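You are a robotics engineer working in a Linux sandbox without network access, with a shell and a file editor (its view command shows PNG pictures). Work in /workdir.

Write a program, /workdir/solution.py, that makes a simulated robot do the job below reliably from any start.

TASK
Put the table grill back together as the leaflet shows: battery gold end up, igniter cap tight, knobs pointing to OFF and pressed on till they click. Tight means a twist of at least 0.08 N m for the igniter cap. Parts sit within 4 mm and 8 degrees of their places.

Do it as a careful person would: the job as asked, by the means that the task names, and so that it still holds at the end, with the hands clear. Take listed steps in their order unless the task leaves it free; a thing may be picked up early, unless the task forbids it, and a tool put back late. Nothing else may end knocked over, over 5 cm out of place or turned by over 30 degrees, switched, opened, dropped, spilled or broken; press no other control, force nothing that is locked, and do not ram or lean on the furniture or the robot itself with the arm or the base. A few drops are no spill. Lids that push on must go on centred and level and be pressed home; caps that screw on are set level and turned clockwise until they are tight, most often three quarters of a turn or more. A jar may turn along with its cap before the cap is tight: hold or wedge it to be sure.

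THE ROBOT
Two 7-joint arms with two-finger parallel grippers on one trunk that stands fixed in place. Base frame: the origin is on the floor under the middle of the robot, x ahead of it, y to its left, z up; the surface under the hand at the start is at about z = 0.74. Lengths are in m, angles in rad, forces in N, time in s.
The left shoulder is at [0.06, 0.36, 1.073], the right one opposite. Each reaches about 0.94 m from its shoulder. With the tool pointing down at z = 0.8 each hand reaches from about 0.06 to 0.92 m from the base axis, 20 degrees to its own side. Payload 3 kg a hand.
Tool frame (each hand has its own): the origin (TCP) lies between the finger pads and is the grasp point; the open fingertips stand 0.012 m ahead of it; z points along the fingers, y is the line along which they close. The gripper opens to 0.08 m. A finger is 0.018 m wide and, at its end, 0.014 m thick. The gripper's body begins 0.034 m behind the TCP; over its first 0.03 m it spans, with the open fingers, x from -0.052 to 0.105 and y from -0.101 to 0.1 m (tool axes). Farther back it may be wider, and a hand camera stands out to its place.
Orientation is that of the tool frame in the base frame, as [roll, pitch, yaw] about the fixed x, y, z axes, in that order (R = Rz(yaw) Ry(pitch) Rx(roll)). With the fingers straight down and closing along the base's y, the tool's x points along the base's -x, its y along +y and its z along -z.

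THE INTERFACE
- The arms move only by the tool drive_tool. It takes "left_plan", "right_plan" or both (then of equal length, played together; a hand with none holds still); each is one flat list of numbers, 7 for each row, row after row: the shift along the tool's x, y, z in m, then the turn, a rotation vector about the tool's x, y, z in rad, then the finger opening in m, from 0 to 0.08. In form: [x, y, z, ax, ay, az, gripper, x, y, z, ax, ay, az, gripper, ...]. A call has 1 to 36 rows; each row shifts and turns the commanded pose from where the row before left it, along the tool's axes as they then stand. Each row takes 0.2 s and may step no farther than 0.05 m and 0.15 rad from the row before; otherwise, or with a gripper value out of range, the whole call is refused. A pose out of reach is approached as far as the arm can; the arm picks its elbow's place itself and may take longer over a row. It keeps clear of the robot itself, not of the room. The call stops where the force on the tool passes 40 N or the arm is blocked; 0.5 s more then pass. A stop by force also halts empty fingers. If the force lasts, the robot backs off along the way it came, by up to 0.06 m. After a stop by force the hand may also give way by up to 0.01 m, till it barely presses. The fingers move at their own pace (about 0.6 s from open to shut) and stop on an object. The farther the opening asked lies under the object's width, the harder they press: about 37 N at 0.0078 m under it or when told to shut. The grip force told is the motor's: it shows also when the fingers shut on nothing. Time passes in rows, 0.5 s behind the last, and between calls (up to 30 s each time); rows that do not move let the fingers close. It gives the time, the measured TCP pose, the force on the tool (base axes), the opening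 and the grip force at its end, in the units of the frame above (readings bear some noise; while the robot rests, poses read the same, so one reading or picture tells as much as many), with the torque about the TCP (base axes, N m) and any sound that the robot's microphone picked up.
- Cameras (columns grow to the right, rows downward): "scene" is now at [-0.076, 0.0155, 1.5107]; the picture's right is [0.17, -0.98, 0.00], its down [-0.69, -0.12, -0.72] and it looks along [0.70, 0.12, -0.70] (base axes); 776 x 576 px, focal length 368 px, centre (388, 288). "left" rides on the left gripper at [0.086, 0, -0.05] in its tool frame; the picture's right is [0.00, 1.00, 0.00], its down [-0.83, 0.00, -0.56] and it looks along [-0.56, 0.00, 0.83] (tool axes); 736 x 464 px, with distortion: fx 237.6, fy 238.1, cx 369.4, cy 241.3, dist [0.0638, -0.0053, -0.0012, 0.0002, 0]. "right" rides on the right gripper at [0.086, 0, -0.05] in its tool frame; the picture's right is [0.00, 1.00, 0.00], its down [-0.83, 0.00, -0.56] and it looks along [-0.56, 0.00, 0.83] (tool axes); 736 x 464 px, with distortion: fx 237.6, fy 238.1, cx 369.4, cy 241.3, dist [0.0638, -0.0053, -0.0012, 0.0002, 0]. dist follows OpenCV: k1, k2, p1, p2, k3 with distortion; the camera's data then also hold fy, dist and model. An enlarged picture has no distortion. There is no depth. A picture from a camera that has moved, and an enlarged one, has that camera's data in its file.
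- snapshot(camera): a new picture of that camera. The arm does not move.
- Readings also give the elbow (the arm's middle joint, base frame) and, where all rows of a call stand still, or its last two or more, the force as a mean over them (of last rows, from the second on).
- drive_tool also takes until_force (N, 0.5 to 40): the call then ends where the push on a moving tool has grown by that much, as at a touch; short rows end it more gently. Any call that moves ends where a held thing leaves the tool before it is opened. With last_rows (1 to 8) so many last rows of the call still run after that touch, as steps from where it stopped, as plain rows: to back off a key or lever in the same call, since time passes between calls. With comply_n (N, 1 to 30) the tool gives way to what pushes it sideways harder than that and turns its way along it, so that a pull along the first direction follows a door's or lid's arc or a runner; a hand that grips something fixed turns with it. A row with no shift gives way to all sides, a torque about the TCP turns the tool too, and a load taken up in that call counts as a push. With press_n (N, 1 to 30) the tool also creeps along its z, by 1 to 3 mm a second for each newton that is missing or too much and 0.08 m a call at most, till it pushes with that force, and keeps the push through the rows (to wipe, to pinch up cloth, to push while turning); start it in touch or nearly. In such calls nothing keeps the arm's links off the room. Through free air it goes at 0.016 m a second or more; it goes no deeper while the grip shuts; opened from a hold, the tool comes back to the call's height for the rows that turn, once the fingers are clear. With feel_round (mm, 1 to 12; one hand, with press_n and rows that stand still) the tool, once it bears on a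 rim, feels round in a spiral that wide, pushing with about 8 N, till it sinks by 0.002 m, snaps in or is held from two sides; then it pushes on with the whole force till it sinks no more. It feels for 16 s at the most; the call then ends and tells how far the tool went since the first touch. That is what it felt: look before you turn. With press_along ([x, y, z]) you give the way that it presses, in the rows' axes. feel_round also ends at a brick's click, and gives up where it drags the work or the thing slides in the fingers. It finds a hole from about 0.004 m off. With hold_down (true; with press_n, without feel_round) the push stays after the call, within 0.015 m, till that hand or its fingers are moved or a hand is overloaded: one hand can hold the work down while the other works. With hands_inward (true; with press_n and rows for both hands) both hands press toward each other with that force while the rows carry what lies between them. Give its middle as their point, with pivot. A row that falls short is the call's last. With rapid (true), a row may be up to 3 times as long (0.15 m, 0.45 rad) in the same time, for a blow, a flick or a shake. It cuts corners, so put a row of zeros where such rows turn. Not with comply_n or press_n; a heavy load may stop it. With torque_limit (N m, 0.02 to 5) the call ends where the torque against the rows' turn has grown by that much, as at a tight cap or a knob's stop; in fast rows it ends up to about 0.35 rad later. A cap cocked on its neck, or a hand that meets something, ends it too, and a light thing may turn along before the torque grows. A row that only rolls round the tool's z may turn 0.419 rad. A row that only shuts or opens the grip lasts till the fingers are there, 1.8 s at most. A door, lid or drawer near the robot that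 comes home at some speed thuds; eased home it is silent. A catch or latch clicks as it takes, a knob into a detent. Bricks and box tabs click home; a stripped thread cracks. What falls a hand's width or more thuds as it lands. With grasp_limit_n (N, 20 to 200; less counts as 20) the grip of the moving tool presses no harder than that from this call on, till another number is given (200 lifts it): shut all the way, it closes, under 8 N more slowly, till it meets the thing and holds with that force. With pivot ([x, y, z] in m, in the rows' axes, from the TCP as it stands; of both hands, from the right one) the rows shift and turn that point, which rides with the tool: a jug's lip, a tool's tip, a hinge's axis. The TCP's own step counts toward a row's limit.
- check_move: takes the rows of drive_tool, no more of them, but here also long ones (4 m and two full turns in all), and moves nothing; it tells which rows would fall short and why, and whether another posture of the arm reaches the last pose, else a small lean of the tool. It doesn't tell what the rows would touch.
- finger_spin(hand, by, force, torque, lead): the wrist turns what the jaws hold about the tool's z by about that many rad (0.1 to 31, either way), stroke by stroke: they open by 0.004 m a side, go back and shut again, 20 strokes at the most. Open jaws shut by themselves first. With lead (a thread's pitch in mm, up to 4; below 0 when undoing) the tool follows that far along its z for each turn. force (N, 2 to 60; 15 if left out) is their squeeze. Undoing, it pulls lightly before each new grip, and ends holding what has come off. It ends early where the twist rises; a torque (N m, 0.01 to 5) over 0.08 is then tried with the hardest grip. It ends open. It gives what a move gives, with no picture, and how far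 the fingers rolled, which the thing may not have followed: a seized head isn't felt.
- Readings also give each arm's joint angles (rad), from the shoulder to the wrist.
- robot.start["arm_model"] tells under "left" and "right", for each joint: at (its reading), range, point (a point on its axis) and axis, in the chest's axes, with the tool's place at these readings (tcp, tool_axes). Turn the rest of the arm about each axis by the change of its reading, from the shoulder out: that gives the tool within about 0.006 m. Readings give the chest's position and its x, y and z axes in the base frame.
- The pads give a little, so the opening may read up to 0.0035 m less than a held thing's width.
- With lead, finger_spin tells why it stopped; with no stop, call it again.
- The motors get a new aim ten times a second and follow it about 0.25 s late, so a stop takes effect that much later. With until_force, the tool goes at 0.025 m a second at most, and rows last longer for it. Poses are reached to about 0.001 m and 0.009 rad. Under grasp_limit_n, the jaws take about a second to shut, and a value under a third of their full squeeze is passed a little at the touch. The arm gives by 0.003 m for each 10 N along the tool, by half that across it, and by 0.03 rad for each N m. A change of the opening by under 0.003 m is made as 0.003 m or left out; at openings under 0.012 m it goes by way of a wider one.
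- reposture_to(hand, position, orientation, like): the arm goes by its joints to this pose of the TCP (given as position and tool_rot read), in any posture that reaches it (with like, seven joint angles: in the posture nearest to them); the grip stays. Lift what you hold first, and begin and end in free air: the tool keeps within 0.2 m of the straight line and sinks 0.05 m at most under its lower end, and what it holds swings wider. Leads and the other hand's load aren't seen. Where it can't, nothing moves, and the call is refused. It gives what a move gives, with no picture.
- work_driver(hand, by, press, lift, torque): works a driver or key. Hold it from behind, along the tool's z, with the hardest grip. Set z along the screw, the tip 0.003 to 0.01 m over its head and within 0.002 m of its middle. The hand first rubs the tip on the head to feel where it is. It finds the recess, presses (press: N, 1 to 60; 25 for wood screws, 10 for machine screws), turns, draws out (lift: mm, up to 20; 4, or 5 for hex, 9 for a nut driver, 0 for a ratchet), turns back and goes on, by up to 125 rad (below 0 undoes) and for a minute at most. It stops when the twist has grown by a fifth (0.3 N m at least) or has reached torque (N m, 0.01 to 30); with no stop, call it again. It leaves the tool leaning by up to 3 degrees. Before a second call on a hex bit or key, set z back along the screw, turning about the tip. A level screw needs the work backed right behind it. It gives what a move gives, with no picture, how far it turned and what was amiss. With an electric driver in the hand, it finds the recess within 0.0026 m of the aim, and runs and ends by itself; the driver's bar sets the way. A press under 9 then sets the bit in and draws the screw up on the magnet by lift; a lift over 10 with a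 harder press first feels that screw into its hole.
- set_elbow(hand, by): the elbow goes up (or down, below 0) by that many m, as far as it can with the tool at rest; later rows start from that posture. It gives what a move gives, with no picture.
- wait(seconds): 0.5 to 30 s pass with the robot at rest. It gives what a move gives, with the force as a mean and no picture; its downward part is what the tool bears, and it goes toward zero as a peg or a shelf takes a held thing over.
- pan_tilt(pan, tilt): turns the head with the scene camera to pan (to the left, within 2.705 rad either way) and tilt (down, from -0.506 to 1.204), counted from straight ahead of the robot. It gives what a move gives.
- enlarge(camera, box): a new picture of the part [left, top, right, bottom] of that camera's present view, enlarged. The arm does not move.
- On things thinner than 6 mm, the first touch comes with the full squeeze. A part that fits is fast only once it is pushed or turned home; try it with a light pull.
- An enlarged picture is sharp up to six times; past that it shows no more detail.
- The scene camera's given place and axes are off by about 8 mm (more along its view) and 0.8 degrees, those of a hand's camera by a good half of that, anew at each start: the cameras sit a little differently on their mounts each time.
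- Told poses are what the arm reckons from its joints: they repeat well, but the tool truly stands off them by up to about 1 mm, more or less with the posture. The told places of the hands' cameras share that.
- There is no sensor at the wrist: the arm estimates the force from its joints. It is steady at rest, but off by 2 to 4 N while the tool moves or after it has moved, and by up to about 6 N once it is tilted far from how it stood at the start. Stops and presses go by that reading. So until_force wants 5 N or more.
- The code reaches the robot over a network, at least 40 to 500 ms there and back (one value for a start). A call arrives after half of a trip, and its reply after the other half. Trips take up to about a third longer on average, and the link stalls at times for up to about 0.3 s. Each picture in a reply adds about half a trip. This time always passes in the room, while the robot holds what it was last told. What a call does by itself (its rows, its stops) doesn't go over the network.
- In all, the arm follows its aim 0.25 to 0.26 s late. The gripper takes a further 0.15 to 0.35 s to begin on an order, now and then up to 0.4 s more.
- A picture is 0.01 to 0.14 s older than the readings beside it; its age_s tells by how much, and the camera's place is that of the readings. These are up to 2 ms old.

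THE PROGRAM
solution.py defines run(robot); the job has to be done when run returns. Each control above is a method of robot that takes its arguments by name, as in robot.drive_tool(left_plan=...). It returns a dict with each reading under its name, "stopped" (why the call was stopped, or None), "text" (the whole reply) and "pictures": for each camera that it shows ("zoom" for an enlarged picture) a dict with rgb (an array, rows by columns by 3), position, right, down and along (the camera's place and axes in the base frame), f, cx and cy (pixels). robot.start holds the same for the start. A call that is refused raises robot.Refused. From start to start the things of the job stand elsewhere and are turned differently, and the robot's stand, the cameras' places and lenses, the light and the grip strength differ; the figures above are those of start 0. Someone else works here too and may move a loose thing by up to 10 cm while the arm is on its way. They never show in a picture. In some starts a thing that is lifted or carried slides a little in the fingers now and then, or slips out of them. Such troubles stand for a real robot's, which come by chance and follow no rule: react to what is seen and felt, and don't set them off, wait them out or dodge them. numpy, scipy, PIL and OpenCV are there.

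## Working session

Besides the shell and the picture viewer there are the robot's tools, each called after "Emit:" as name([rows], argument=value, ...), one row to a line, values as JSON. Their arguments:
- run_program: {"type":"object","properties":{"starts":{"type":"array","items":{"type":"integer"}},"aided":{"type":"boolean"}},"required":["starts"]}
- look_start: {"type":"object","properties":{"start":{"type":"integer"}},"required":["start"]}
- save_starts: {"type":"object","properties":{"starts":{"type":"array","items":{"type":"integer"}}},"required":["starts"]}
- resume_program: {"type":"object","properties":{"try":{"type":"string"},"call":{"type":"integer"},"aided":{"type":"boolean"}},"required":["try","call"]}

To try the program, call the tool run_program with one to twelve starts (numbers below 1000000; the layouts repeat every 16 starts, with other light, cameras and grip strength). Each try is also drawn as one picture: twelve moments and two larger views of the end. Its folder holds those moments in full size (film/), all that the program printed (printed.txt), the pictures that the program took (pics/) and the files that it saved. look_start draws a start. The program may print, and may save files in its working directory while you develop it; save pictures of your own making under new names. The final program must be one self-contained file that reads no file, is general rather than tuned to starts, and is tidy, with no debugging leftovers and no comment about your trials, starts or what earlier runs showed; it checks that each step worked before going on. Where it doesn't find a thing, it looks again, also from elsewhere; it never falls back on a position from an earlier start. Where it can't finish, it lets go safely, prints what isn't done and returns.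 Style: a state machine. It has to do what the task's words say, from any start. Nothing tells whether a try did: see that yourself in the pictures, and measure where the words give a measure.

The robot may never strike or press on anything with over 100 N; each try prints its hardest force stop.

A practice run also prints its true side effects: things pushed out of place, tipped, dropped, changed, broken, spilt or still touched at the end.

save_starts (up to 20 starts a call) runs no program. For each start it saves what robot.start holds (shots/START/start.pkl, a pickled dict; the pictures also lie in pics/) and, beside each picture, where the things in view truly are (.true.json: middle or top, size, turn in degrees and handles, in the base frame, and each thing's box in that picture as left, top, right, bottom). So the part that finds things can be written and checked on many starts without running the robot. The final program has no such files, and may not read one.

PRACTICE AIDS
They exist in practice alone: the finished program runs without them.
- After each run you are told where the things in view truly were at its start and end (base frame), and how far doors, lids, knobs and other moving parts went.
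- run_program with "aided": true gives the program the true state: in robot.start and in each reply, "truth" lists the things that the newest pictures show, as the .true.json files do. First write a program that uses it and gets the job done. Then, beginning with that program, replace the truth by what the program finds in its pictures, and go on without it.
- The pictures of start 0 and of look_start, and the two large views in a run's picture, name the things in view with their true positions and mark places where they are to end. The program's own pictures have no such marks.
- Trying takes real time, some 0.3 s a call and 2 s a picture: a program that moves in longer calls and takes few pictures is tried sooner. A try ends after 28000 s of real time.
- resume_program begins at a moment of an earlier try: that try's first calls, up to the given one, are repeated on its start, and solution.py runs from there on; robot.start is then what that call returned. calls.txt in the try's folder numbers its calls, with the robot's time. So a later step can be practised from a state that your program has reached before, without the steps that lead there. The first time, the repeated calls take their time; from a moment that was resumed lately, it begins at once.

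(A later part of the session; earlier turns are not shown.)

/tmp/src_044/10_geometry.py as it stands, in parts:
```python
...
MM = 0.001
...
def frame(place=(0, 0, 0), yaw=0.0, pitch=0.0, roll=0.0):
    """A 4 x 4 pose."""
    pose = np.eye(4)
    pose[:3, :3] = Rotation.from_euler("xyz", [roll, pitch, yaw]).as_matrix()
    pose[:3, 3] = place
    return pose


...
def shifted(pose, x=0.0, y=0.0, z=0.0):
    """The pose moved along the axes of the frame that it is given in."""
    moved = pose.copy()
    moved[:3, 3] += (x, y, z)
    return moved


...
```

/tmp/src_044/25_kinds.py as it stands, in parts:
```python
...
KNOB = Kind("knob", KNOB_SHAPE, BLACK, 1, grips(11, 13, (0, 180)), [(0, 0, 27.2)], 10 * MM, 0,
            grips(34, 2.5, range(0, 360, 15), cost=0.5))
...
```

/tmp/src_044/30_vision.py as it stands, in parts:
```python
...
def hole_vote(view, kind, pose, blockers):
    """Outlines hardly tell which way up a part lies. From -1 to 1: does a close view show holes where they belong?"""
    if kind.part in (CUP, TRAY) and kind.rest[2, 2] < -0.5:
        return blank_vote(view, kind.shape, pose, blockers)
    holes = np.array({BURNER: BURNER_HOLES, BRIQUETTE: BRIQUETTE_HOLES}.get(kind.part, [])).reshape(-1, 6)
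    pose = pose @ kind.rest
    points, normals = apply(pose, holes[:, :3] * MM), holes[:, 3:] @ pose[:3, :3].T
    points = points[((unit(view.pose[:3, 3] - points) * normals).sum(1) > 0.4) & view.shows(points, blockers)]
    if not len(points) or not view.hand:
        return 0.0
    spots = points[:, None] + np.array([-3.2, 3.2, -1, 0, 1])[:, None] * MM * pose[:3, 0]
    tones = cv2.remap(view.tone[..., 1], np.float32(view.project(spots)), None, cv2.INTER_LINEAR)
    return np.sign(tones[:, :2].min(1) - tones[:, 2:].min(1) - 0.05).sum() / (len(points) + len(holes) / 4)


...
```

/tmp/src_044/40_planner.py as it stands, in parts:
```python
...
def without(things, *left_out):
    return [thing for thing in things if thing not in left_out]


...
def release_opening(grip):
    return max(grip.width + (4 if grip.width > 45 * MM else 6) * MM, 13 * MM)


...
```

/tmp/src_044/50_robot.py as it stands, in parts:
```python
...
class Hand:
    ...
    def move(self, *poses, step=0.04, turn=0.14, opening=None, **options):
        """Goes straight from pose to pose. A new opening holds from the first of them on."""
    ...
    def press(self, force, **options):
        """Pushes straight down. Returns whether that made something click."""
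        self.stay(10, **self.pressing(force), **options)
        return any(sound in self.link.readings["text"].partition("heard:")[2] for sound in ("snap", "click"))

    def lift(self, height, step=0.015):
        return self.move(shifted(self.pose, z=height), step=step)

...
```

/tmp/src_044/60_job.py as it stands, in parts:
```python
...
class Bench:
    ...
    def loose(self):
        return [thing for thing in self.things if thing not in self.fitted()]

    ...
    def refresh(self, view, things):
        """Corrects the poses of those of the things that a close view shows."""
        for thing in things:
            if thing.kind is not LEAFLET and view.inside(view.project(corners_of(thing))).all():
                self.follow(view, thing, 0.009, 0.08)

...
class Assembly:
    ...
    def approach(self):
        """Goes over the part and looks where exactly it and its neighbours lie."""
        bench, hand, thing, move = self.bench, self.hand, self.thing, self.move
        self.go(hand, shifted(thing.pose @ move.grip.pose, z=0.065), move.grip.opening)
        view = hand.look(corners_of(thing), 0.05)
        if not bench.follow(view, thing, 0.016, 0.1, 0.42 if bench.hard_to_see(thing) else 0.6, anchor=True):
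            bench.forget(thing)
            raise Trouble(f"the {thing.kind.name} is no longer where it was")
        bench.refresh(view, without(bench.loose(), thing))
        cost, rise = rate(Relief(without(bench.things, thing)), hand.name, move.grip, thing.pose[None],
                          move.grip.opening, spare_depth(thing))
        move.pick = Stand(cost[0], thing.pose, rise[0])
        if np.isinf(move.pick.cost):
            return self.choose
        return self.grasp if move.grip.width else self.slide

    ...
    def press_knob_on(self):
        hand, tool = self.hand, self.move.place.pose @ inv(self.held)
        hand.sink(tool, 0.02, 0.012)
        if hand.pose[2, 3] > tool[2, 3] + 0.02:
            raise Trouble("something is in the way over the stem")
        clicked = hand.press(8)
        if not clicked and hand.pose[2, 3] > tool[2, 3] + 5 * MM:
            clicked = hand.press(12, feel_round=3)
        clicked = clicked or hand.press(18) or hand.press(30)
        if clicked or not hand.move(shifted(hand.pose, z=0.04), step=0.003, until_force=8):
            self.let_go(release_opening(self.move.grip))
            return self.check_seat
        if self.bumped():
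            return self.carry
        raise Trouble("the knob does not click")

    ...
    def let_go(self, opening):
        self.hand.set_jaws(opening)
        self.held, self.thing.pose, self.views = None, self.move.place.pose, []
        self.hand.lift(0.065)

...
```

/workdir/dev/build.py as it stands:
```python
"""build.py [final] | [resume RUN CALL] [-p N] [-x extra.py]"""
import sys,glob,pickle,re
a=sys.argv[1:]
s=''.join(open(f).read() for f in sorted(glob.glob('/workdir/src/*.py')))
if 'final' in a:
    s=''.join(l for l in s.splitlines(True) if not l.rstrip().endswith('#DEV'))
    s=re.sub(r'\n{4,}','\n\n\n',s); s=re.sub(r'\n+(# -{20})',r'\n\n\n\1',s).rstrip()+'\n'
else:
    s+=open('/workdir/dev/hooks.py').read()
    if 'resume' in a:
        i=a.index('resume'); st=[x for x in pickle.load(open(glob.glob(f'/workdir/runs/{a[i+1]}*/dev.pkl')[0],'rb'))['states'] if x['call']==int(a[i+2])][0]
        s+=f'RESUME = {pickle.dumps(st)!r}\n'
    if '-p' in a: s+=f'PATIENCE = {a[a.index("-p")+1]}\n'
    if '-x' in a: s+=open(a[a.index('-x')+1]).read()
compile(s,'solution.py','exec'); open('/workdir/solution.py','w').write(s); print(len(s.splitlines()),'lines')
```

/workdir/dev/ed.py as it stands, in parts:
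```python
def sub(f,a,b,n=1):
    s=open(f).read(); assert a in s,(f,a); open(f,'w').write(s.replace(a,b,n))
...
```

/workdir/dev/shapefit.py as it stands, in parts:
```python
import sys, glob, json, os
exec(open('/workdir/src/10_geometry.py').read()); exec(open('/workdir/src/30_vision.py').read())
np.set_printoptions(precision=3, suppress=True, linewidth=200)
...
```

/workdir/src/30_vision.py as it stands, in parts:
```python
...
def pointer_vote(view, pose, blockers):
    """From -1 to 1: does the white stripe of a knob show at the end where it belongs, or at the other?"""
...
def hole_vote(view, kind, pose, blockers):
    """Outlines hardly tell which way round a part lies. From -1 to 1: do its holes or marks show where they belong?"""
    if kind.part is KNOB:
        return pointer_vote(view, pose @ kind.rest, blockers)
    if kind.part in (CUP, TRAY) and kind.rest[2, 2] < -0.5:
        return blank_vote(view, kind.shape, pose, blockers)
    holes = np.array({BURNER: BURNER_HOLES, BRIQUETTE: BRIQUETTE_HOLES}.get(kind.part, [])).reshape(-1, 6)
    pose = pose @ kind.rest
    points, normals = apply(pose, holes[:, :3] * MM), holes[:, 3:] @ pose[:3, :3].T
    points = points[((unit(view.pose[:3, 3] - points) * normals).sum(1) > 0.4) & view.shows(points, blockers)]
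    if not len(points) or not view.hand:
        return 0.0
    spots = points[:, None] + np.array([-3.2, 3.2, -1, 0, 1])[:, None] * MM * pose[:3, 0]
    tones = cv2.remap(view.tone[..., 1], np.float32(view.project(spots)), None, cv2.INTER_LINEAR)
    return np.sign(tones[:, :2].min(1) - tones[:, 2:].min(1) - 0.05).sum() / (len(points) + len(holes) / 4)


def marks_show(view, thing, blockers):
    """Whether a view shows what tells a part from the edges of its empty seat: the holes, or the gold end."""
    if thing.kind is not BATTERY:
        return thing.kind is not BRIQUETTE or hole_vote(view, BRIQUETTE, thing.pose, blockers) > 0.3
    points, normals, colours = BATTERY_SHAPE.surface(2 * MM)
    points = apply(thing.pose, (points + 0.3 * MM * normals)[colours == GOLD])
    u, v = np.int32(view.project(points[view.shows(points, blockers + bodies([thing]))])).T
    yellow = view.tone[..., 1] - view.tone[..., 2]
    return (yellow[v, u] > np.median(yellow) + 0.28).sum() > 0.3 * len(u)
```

```bash
cd /workdir; python3 - <<'E'
exec(open('/workdir/dev/ed.py').read())
sub('src/30_vision.py','''    """Outlines hardly tell which way round a part lies. From -1 to 1: do its holes or marks show where they belong?"""
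    if kind.part is KNOB:
        return pointer_vote(view, pose @ kind.rest, blockers)
''','''    """Outlines hardly tell which way up a part lies. From -1 to 1: does a close view show holes where they belong?"""
''')
sub('src/30_vision.py','''    """Whether a view shows what tells a part from the edges of its empty seat: the holes, or the gold end."""
''','''    """Whether a view shows what edges alone do not tell of a seated part: the stripe, the holes, or the gold end."""
    if thing.kind is KNOB:
        return pointer_vote(view, thing.pose, blockers) > 0.5
''')
sub('src/60_job.py','''        bench.refresh(view, without(bench.loose(), thing))
''','''        bench.refresh(view, without(bench.loose(), thing))
        if thing.kind is KNOB and pointer_vote(view, thing.pose, []) < -0.5:
            thing.pose = thing.pose @ frame(yaw=math.pi)
            return self.choose
''')
sub('src/60_job.py','''        clicked = clicked or hand.press(18) or hand.press(30)
        if clicked or not hand.move(shifted(hand.pose, z=0.04), step=0.003, until_force=8):
            self.let_go(release_opening(self.move.grip))
            return self.check_seat
''','''        if clicked or any(hand.press(force) for force in (18, 30, 30)):
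            self.let_go(release_opening(self.move.grip))
            return self.check_seat
        hand.lift(0.05, 4 * MM)
''')
E
cat src/40_planner.py
```

```text
# ---------------------------------------------------------------- reach and room

SIDES = {"left": 1, "right": -1}
UPPER_ARM, FOREARM, FOREARM_CRANK = 0.327, 0.393, 0.212
FULL_REACH = 0.712  # from the shoulder to the wrist, just short of a straight arm
STEEPEST = 0.55  # the cosine of the most that the fingers lean
HAND_EYE = (0.086, 0, -0.05)  # where the camera rides, in the tool's axes
MARGINS = (2, 4, 7, 12, 25)  # mm of room to the side
CRAMPED = np.array([2.5, 1.0, 0.4, 0.1, 0.0])  # what it costs to have no more than that
ELBOW_ROOM = 0.2  # what lies this near to a part may be in its way
OVER_GRILL = TABLE_Z + 0.105  # clear of it, wherever someone may have pushed it
FARTHEST = 0.885  # from a shoulder to a seat, on the level
DETOUR = 3.0  # what it costs to lay a part down on the way
BEDS = {GRATE: 7 * MM, TRAY: 11 * MM}  # how high a part lies that has fallen on one of these


def shoulder(hand):
    return np.array([0.06, 0.36 * SIDES[hand], 1.073])


def wrist(hand, tools):
    along = tools[:, :3, 2]
    line = tools[:, :3, 3] - 0.207 * along - shoulder(hand)
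    return shoulder(hand) + line - 0.088 * unit(line - along * (line * along).sum(1, keepdims=True))


def stretch(hand, tools):
    return np.linalg.norm(wrist(hand, tools) - shoulder(hand), axis=1)


def headings(hand, tools):
    """Which way the arm points, and how far the hand is turned against it, within the last joint's range."""
    line = tools[:, :3, 3] - shoulder(hand)
    bearing = np.arctan2(line[:, 1], line[:, 0]) - SIDES[hand] * math.pi / 4
    return bearing, wrap(np.arctan2(-tools[:, 0, 1], tools[:, 1, 1]) - bearing)


def wrist_bend(hand, tools):
    """The sine of the angle by which the fingers point below the line of the forearm, with the elbow up."""
    line, length, along = wrist(hand, tools) - shoulder(hand), stretch(hand, tools), tools[:, :3, 2]
    fold = np.arccos(np.minimum((length ** 2 + FOREARM ** 2 - UPPER_ARM ** 2) / (2 * FOREARM * length), 1))
    slope = np.arcsin(line[:, 2] / length) - fold - FOREARM_CRANK
    return (along * unit(line * [1, 1, 0])).sum(1) * np.sin(slope) - along[:, 2] * np.cos(slope)


def reach_cost(hand, tools):
    """How awkward each pose, and the way straight up from it, is for the arm; infinite where it cannot get."""
    length = np.maximum(stretch(hand, tools), stretch(hand, frame([0, 0, 0.07]) @ tools))
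    turn, bend = np.abs(headings(hand, tools)[1]), wrist_bend(hand, tools)
    cost = (np.maximum(length - 0.67, 0) / 0.04) ** 2 + 0.05 * turn + 3 * np.maximum(turn - 2.4, 0)
    cost += 6 * np.maximum(0.1 - bend, 0)
    return np.where((length < FULL_REACH) & (turn < 2.74) & (bend > -0.33), cost, np.inf)


class Relief:
    """How high things stand at each millimetre of the table, widened by each of the MARGINS."""

    def __init__(self, things):
        corners, border = np.vstack([corners_of(thing) for thing in things])[:, :2], MARGINS[-1] + 5
        self.corner = (np.floor(corners.min(0) / MM) - border) * MM
        self.size = ((corners.max(0) - self.corner) / MM).astype(int) + border
        heights = np.full(self.size.prod(), TABLE_Z, np.float32)
        for thing in things:
            points, normals, _ = thing.kind.shape.surface(2 * MM)
            points = apply(thing.pose, points[normals @ thing.pose[2, :3] > 0.02])
            np.maximum.at(heights, self.cells(points), np.float32(points[:, 2]))
        layers = [heights.reshape(self.size)]
        for more in np.diff((0,) + MARGINS):
            layers.append(cv2.dilate(layers[-1], np.uint8(np.hypot(*np.ogrid[-more:more + 1, -more:more + 1])
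                                                          < more + 0.3)))
        self.heights = cv2.merge(layers[1:]).reshape(-1, len(MARGINS))

    def cells(self, points):
        x, y = (np.clip((points[..., k] - self.corner[k]) / MM, 0, self.size[k] - 1).astype(int) for k in (0, 1))
        return x * self.size[1] + y

    def overlap(self, points):
        """How far each set of points would have to rise to be clear, for each margin."""
        return (self.heights[self.cells(points)] - np.float32(points[..., 2:])).max(-2)

    def rise(self, hull, poses):
        """The same for a body at poses that differ only by shifts and by turns about the vertical."""
        points = hull[0][hull[1] @ poses[0, 2, :3] < -0.02]
        return np.vstack([self.overlap(points @ batch[:, :3, :3].transpose(0, 2, 1) + batch[:, None, :3, 3])
                          for batch in batches(poses, 100)])

    def hand_rise(self, hand, tools, opening):
        under = np.vstack([circle(radius, -75, count=24) for radius in (20, 45, 70, 95, 120)]) * MM
        return np.maximum(self.rise(hand_hull(round(opening / MM)), tools),
                          self.overlap(wrist(hand, tools)[:, None] + under)[:, 3:4])


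def route(hand, start, end, opening, relief, load=None):
    """Poses that lead up, across and down, clear of everything. load is a held shape and its pose in the tool."""
    def numbers(pose):
        _, roll, lean = Rotation.from_matrix(pose[:3, :3] @ FINGERS_DOWN).as_euler("ZXY")
        return np.r_[pose[:3, 3], sum(headings(hand, pose[None]))[0], roll, -lean]

    a, b = numbers(start), numbers(end)
    count = 2 + int(max(np.linalg.norm((b - a)[:3]) / 0.04, np.abs(b - a)[3:].sum() / 0.14))
    for _ in range(3):
        rows = np.linspace(a, b, count)
        if abs(b[3] - a[3]) > 1 and np.abs(rows[:, 5]).max() > 0.6:  # swinging round at a lean would flip the wrist
            rows[:, 5] *= 1 - np.sin(np.linspace(0, math.pi, count))
        tools = np.array([tool_pose(row[:3], *row[3:]) for row in rows])
        inward = unit((shoulder(hand) - wrist(hand, tools)) * [1, 1, 0])
        tools[:, :3, 3] += inward * np.maximum(stretch(hand, tools) - FULL_REACH, 0)[:, None]
        cruise = OVER_GRILL + 0.02
        for tool in tools[:, None]:
            rise = relief.hand_rise(hand, tool, opening)[0, -1]
            if load:
                rise = max(rise, relief.rise(load[0].surface(6 * MM), tool @ load[1])[0, -1])
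            cruise = max(cruise, tool[0, 2, 3] + rise + 0.018)
        if cruise < min(a[2], b[2]) + 2 * MM:
            break
        a[2], b[2] = max(a[2], cruise), max(b[2], cruise)
    return [tools[0], *tools, tools[-1], end]


def vantage(relief, point, eyes, favourite):
    """A hand and its pose for a steep look at a point, from another side than the eyes have seen it; or None."""
    height, options = max(point[2] + 0.1, TABLE_Z + 0.17), []
    for heading, lean, slant, more in itertools.product(np.arange(24) * 15 * DEG, (0, 0.2, 0.4), (0.2, 0.4), (0, 0.05)):
        tool = tool_pose([0, 0, height + more], heading, lean=lean)
        eye, ahead = apply(tool, HAND_EYE), np.array([math.cos(heading), math.sin(heading), 0])
        tool = shifted(tool, *(point - eye - ahead * (eye - point)[2] * math.tan(lean + slant))[:2])
        cost = 2 * lean + slant + 20 * more + sum(3 * max(unit((point - old)[:2]) @ ahead[:2], 0) for old in eyes)
        options += [(cost + reach_cost(hand, tool[None])[0] + (hand != favourite), hand, tool) for hand in SIDES]
    for cost, hand, tool in sorted(options, key=lambda option: option[0]):
        if np.isfinite(cost) and relief.hand_rise(hand, tool[None], 0.04)[0, -1] < -0.02:
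            return hand, tool
    return None


# ---------------------------------------------------------------- choosing hands and grips

@dataclass
class Stand:
    """A way for a hand to hold a part that lies at a pose, raised as far as the hand needs."""
    cost: float
    pose: np.ndarray
    rise: float = 0.0
    seat: Seat = None  # if the part is fitted there
    raked: Thing = None  # if the part is a grate that draws this thing along from there,
    pull: np.ndarray = None  # by so much
    turned: Thing = None  # what a tumbled part becomes when it is let go there


@dataclass
class Move:
    thing: Thing
    hand: str
    grip: Grip
    pick: Stand
    place: Stand

    @property
    def cost(self):
        return self.grip.cost + self.pick.cost + self.place.cost

    @property
    def makeshift(self):
        return self.grip not in self.thing.kind.grips + RAKE_GRIPS


def without(things, *left_out):
    return [thing for thing in things if thing not in left_out]


def on_table(thing):
    return corners_of(thing)[:, 2].min() < TABLE_Z + 0.015


def propped(thing):
    return thing.pose[2, 3] > TABLE_Z + 5 * MM or tilt_of(thing.pose) > 0.03


def overlies(thing, things):
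    """Whether a part reaches across one of some things, so that it must lie on it."""
    points = apply(thing.pose, thing.kind.shape.surface(6 * MM)[0])
    return any(((apply(inv(other.pose), points) - other.kind.shape.middle) ** 2
                < ((other.kind.shape.high - other.kind.shape.low) / 2) ** 2)[:, :2].all(1).mean() > 0.05
               for other in without(things, thing) if other.kind.shape.high[2] < 0.035)


def bears(bed, thing):
    return BEDS.get(bed.kind, 1) < BEDS.get(thing.kind, 1) and bool(thing.kind.grips) and overlies(thing, [bed])


def movable(thing):
    return bool(thing.kind.grips) and thing.kind is not BATTERY and on_table(thing) and thing.tries < 3


def release_opening(grip):
    return max(grip.width + (4 if grip.width > 45 * MM else 6) * MM, 13 * MM)


def rate(relief, hand, grip, poses, opening, drop=0.0):
    """The cost of holding a part at each of the poses, and how far over it the hand has to stop."""
    tools = poses @ grip.pose
    cost, rise = reach_cost(hand, tools), np.zeros(len(poses))
    near = np.flatnonzero(np.isfinite(cost))
    if len(near):
        rises = np.maximum(relief.hand_rise(hand, tools[near], opening), 0)
        costs = np.where(rises <= drop, CRAMPED + rises / (12 * MM), np.inf)
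        cost[near] += costs.min(1)
        rise[near] = rises[np.arange(len(near)), costs.argmin(1)]
    return cost, rise


def easiest(relief, choice, poses):
    """For each of the poses, the least cost of taking a part from there by a choice of grips."""
    return np.min([grip.cost + rate(relief, hand, grip, poses, grip.opening)[0]
                   for hand, grip in itertools.product(SIDES, choice)], axis=0)


def stands(relief, kind, pose, choice, drop=0.0, seat=None):
    """The best Stand for each hand and grip (of a choice) that can take a part from a pose, or seat it there."""
    poses, found = np.array(kind.likes(pose)), {}
    for hand, grip in itertools.product(SIDES, choice):
        if pose[2, :3] @ grip.pose[:3, 2] < (-0.999 if seat and kind is CAP else -STEEPEST):
            cost, rise = rate(relief, hand, grip, poses, release_opening(grip) if seat else grip.opening, drop)
            best = cost.argmin()
            if np.isfinite(cost[best]):
                found[hand, grip] = Stand(cost[best], poses[best], rise[best], seat)
    return found


def spare_depth(thing):
    """By how much the fingers may stay short of their proper depth on a part that lies on or in something."""
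    return min(thing.kind.drop, 6 * MM) * propped(thing)


def cheapest(options):
    return min((stand.cost + grip.cost for (_, grip), stand in options.items()), default=np.inf)


def best_of(moves):
    return min((move for move in moves if np.isfinite(move.cost)), key=lambda move: move.cost, default=None)


def shortlist(options):
    """The cheapest few of each family of grips."""
    families = {}
    for hand, grip in sorted(options, key=lambda key: key[1].cost + options[key].cost):
        family = hand, *np.rint(grip.pose[:3, 1]), round(2 * grip.pose[2, 0])
        families.setdefault(family, (hand, grip))
    return list(families.values())[:6]


@functools.cache
def sole(kind, spacing):
    """Points all over the oblong that a part takes up on the table."""
    low, high = kind.shape.low / MM, kind.shape.high / MM
    return box(low[0], high[0], low[1], high[1], 1, 2).surface(spacing)


def free_poses(relief, outline, kind):
    """Poses on the table with room all round, and not too near its edge."""
    yaws = np.arange(24 // min(kind.turns, 2)) * math.pi / 12
    low, high = np.maximum(outline.min(0), [0.3, -0.8]), np.minimum(outline.max(0), [0.95, 1.0])
    places = [place for place in itertools.product(*map(np.arange, low, high, (0.015, 0.02)))
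              if within(outline, place) > 0.055 + 0.5 * kind.shape.high[:2].max()]
    poses = np.tile([frame([0, 0, TABLE_Z], yaw) for yaw in yaws], (len(places), 1, 1))
    poses[:, :2, 3] = np.repeat(places, len(yaws), axis=0)
    return poses[relief.rise(sole(kind, 20 * MM), poses)[:, 3] < 0]


def spot_cost(outline, thing, poses):
    """What it costs to take a part to each of the poses: the way there, and the risk near the table's edge."""
    margins = np.array([within(outline, pose[:3, 3]) for pose in poses]) - 0.5 * thing.kind.shape.high[:2].max()
    return 2 * np.linalg.norm((poses - thing.pose)[:, :3, 3], axis=1) + 5 * np.maximum(1 - margins / 0.18, 0) ** 2


def relay_move(relief, outline, thing, picks, places, shunned=()):
    """A move to a spot on the table from which the part can be taken as the places need. Returns it and its cost."""
    if not picks or not places:
        return None, np.inf
    kind, both = thing.kind, (picks, places)
    poses = free_poses(relief, outline, kind)
    for spot in shunned:
        poses = poses[np.linalg.norm((poses - spot)[:, :3, 3], axis=1) > 1.2 * ELBOW_ROOM]
    flips = [frame(yaw=yaw) for yaw in (0, math.pi)[:kind.turns]]
    keys = [list(itertools.product(shortlist(options), flips)) for options in both]

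    def costs(how):
        return [np.array([options[hand, grip].cost + grip.cost + how(hand, grip, poses @ flip)
                          for (hand, grip), flip in some]) for options, some in zip(both, keys)]

    rough = sum(cost.min(0) for cost in costs(lambda hand, grip, poses: reach_cost(hand, poses @ grip.pose)))
    rough += spot_cost(outline, thing, poses)
    order = np.argsort(rough)[:np.isfinite(rough).sum()]
    candidates, best = poses, (None, np.inf)
    for batch in batches(order, 200):
        if not len(batch) or rough[batch[0]] > best[1] - 0.5:
            break
        poses = candidates[batch]
        down, up = costs(lambda hand, grip, poses: rate(relief, hand, grip, poses, grip.opening)[0])
        total = down.min(0) + up.min(0) + spot_cost(outline, thing, poses)
        spot_number = total.argmin()
        if total[spot_number] < best[1]:
            key, flip = keys[0][down[:, spot_number].argmin()]
            best = Move(thing, *key, picks[key], Stand(0.0, poses[spot_number] @ flip)), total[spot_number]
    return best


def ways_out(relief, outline, thing):
    """Straight tracks along the table to where a part can be gripped, the best for each bearing, with their costs."""
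    kind, lengths, found = thing.kind, np.arange(18) * 0.012, []
    easy = sorted(kind.grips, key=lambda grip: grip.cost)[:16]
    for bearing in np.arange(36) * 10 * DEG:
        poses = np.array([shifted(thing.pose, length * math.cos(bearing), length * math.sin(bearing))
                          for length in lengths])
        clear = relief.rise(sole(kind, 5 * MM), poses) < 0
        free = [number == 0 or clear[number, min(number // 2, 2)] and within(outline, pose[:3, 3]) > 0.06
                for number, pose in enumerate(poses)]
        poses = poses[:(free + [False]).index(False)]
        after = np.min([easiest(relief, easy, poses @ flip) for flip in kind.likes(np.eye(4))], axis=0)
        costs = after[1:] + after[:-1] + 3 * lengths[1:len(poses)]
        if np.isfinite(costs).any():
            found.append((costs.min(), poses[:costs.argmin() + 2]))
    return sorted(found, key=lambda way: way[0])


def touches(relief, thing):
    """The best ways, as hands and grips, to set shut fingertips into a part, or the edge of both pads onto its top."""
    found = []
    for hand, top in itertools.product(SIDES, thing.kind.tops):
        recessed = (top[2] + 2) * MM < thing.kind.shape.high[2]
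        top, costs = apply(thing.pose, np.array(top) * MM), {}
        bearing = math.atan2(*(top - shoulder(hand))[1::-1])
        for roll, lean, spin in itertools.product(range(-36, 37, 12), range(7, 38, 6), range(0, 360, 15)):
            tilt = math.hypot(roll, lean)
            tips = tool_pose(top + [0, 0, 11 * MM * math.sin(tilt * DEG)], bearing, roll * DEG, lean * DEG)
            tool = tips @ frame([0, 0, -TIP], spin * DEG)
            if recessed or abs(tool[2, 1]) < 0.18:
                touch = Grip(inv(thing.pose) @ tool, 0.0, 0.0, tilt / 10)
                costs[touch] = touch.cost + rate(relief, hand, touch, thing.pose[None], 0)[0][0]
        found += [(hand, touch) for touch in sorted(costs, key=costs.get)[:40] if np.isfinite(costs[touch])]
    return found


def slide_move(relief, thing, ways):
    """A slide along one of the ways, under the shut fingertips."""
    moves = []
    for (cost, track), (hand, touch) in itertools.product(ways[:8], touches(relief, thing)):
        lever, ahead = touch.pose[:3, 3] * [1, 1, 0], unit(apply(inv(track[0]), track[-1, :3, 3]))
        swerve = (1.2 * np.linalg.norm(lever) - lever @ ahead) / 0.02
        moves.append(Move(thing, hand, touch, Stand(rate(relief, hand, touch, track, 0)[0].max(), track[0]),
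                          Stand(cost + swerve, track[-1])))
    return best_of(moves)


def strokes(thing, cost, track, slope):
    """Strokes along a track for a grate that slopes down to its end +x, which dips in behind the part."""
    pull, points = (track[-1] - track[0])[:3, 3], corners_of(thing) - [*thing.pose[:2, 3], TABLE_Z]
    back, height = -unit(pull), min(13 * MM, 0.55 * points[:, 2].max())
    behind = (points @ back + np.maximum((points[:, 2] - height - 3 * MM) / math.tan(slope), 7 * MM)).max() + 7 * MM
    edge = frame([*thing.pose[:2, 3] + behind * back[:2], TABLE_Z + height], math.atan2(back[1], back[0]), slope)
    return [Stand(cost + abs(aside) / 70, edge @ frame([-GRATE_SHAPE.high[0], aside * MM, 0]),
                  raked=thing, pull=pull - 0.01 * back) for aside in range(-28, 29, 7)]


def rake_stands(relief, thing, ways):
    """The best stroke for each hand and grip with which a grate can draw a part along one of the ways."""
    found, shares = {}, np.linspace(0, 1, 6)
    for slope in (20 * DEG, 27 * DEG, 34 * DEG):
        plans = [stroke for cost, track in ways for stroke in strokes(thing, cost, track, slope)]
        poses = np.array([[shifted(plan.pose, *share * plan.pull) for share in shares] for plan in plans])
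        room = np.array([np.where(relief.rise(GRATE_SHAPE.surface(6 * MM), path).max(0) < 0, CRAMPED, np.inf).min()
                         + plan.cost for plan, path in zip(plans, poses)])
        clear = np.flatnonzero(np.isfinite(room))
        for hand, grip in itertools.product(SIDES, RAKE_GRIPS if len(clear) else ()):
            flip = frame(yaw=math.pi * (grip.pose[0, 2] < 0))
            costs = rate(relief, hand, grip, poses[clear].reshape(-1, 4, 4) @ flip, grip.width)[0]
            costs = room[clear] + costs.reshape(len(clear), -1).max(1)
            if costs.min() < (found[hand, grip].cost if (hand, grip) in found else np.inf):
                plan = plans[clear[costs.argmin()]]
                found[hand, grip] = replace(plan, cost=costs.min(), pose=plan.pose @ flip)
    return found


def tipping_grips(kind):
    """The grips by which a tumbled part can be turned, on a bare table."""
    return [grip for grip in kind.grips
            if all(tool[2, 2] < -STEEPEST and apply(tool, hand_hull(round(grip.opening / MM))[0])[:, 2].min() > 0
                   for tool in (grip.pose, kind.tipping @ grip.pose))]


def turning_stands(relief, outline, thing):
    """For each hand and grip, the best spot to set a tumbled part down, turned onto its next side."""
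    kind, found = thing.kind, {}
    spots = np.random.default_rng(0).permutation(free_poses(relief, outline, kind.then))[:1000]
    onward = tipping_grips(kind.then) if kind.then.then else sorted(kind.then.grips, key=lambda grip: grip.cost)[:4]
    after = easiest(relief, onward, spots) + spot_cost(outline, thing, spots)
    for hand, grip in itertools.product(SIDES, tipping_grips(kind)):
        costs = after + rate(relief, hand, grip, spots @ kind.tipping, grip.opening)[0]
        if np.isfinite(costs).any():
            spot = spots[costs.argmin()]
            found[hand, grip] = Stand(costs.min(), spot @ kind.tipping, turned=Thing(kind.then, spot))
    return found


def make_room(things, kept, spots, outline):
    """A move that takes the part nearest to some spots (poses) away from them. The kept parts stay."""
    def nearness(other):
        return min(np.linalg.norm((other.pose - spot)[:3, 3]) for spot in spots)

    for other in sorted(filter(movable, without(things, *kept)), key=nearness):
        if nearness(other) < ELBOW_ROOM:
            relief = Relief(without(things, other))
            picks = stands(relief, other.kind, other.pose, other.kind.grips)
            if move := (relay_move(relief, outline, other, picks, picks, spots)[0] if picks else
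                        slide_move(relief, other, ways_out(relief, outline, other))):
                return move
    return None


def pinches(thing):
    """Makeshift grips from above on a part, however it lies, where it does not widen much toward the fingertips."""
    points, found = apply(thing.pose, thing.kind.shape.surface(2 * MM)[0]), []
    top, size = np.array([*points.mean(0)[:2], points[:, 2].max()]), np.ptp(points, axis=0)
    for yaw, lean, offset, depth in itertools.product(np.arange(24) * 15 * DEG, (0, 0.25, 0.5), np.arange(-2, 3) / 6,
                                                      np.arange(0.009, min(size[2], 0.025), 0.0035)):
        tips = tool_pose(top - [0, 0, depth], yaw, lean=lean) @ frame([offset * size.max(), 0, 0])
        x, y, z = apply(inv(tips), points).T
        held, all_of_it = (y[(np.abs(x) < half * MM) & (z < reach * MM)] for half, reach in ((6, -3), (10, 0)))
        if len(held) and 0.9 * (width := np.ptp(all_of_it)) < np.ptp(held) < 0.06:
            tool = tips @ frame([0, all_of_it.min() + width / 2, -TIP])
            cost = 50 * width + 2 * (lean + abs(offset)) + 0.015 / depth
            found.append(Grip(inv(thing.pose) @ tool, width, max(width + 8 * MM, 13 * MM), cost))
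    return found


def fish_out(relief, outline, thing):
    """A move that pinches a part for which no other grip has room, and lays it on the table as it comes."""
    picks, moves = stands(relief, replace(thing.kind, turns=1), thing.pose, pinches(thing)), []
    spots = np.random.default_rng(0).permutation(free_poses(relief, outline, thing.kind))[:1000]
    poses = spots @ inv(frame([*thing.pose[:2, 3], corners_of(thing)[:, 2].min()], yaw_of(thing.pose))) @ thing.pose
    for hand, grip in shortlist(picks):
        costs = rate(relief, hand, grip, poses, grip.opening, 4 * MM)[0] + spot_cost(outline, thing, spots)
        moves.append(Move(thing, hand, grip, picks[hand, grip], Stand(costs.min(), poses[costs.argmin()])))
    return best_of(moves)


def bring(things, loose, outline, places):
    """A move that takes one of some loose parts, all alike, to its place, or else makes that possible."""
    @functools.lru_cache(1)
    def around(thing):
        return Relief(without(things, thing))

    if not loose or not places:
        return None
    kind = loose[0].kind
    choice = list(dict.fromkeys(kind.grips + [grip for _, grip in places]))
    picks = {thing: stands(around(thing), kind, thing.pose, choice, spare_depth(thing))
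             or stands(around(thing), kind, thing.pose, kind.makeshifts, spare_depth(thing)) for thing in loose}
    direct = best_of(Move(thing, *key, pick, places[key])
                     for thing in loose for key, pick in picks[thing].items() if key in places)
    if direct and direct.cost < cheapest(places) + DETOUR:
        return direct
    at_hand = sorted(filter(picks.get, loose), key=lambda thing: cheapest(picks[thing]))
    for thing in at_hand:
        relay, cost = relay_move(around(thing), outline, thing, picks[thing], places)
        if direct or relay:
            return direct if direct and direct.cost < cost + DETOUR / 2 else relay
    for thing in at_hand:
        wish = relay_move(Relief(without(things, *filter(movable, things))), outline, thing, picks[thing], places)[0]
        if move := wish and make_room(things, [thing], [wish.place.pose], outline):
            return move
    for thing in sorted(filter(on_table, without(loose, *at_hand)), key=lambda thing: thing.pose[0, 3]):
        ways = ways_out(around(thing), outline, thing)
        rakes = [other for other in things if other.kind is GRATE and kind is not GRATE and on_table(other)
                 and not any(bears(other, load) for load in things)]
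        if move := ways and (slide_move(around(thing), thing, ways)
                             or bring(things, rakes, outline, rake_stands(around(thing), thing, ways))):
            return move
    return None


def next_move(things, loose, outline, goals):
    """A move that brings a loose part nearer to the hardest of the seats (goals maps them to poses), or rights it."""
    kind, relief = loose[0].kind, Relief(without(things, *loose))
    options = [stands(relief, kind, goal, kind.grips, kind.drop, seat) for seat, goal in goals.items()]
    places = (turning_stands(relief, outline, *loose) if kind.then else
              max(filter(None, options), key=cheapest, default=None))
    move = bring(things, loose, outline, places)
    if places and not move and on_table(loose[0]):
        move = make_room(things, loose, [thing.pose for thing in loose], outline)
    if not move and (kind.then or propped(loose[0])):
        move = fish_out(Relief(without(things, loose[0])), outline, loose[0])
    return move
```

```bash
cd /workdir; python3 dev/build.py final; awk 'length>120' solution.py; grep -n -i -E "DEV|LOG|trial|debug" solution.py; python3 -m pyflakes solution.py 2>&1 | head; cp solution.py /tmp/solution_045.py
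```

```text
2334 lines
523:        self.tone = cv2.GaussianBlur(np.log(self.rgb.astype(np.float32) + 25), (0, 0), 1.0)
588:        self.glare = profile[..., 1].min(1) > math.log(GLARE + 25)
754:# Logarithms of red / green, green / blue and green, less those of the table: the mean and the spread.
770:    tone = np.log(rgb.astype(np.float32) + 12)
python3.13: No module named pyflakes
```

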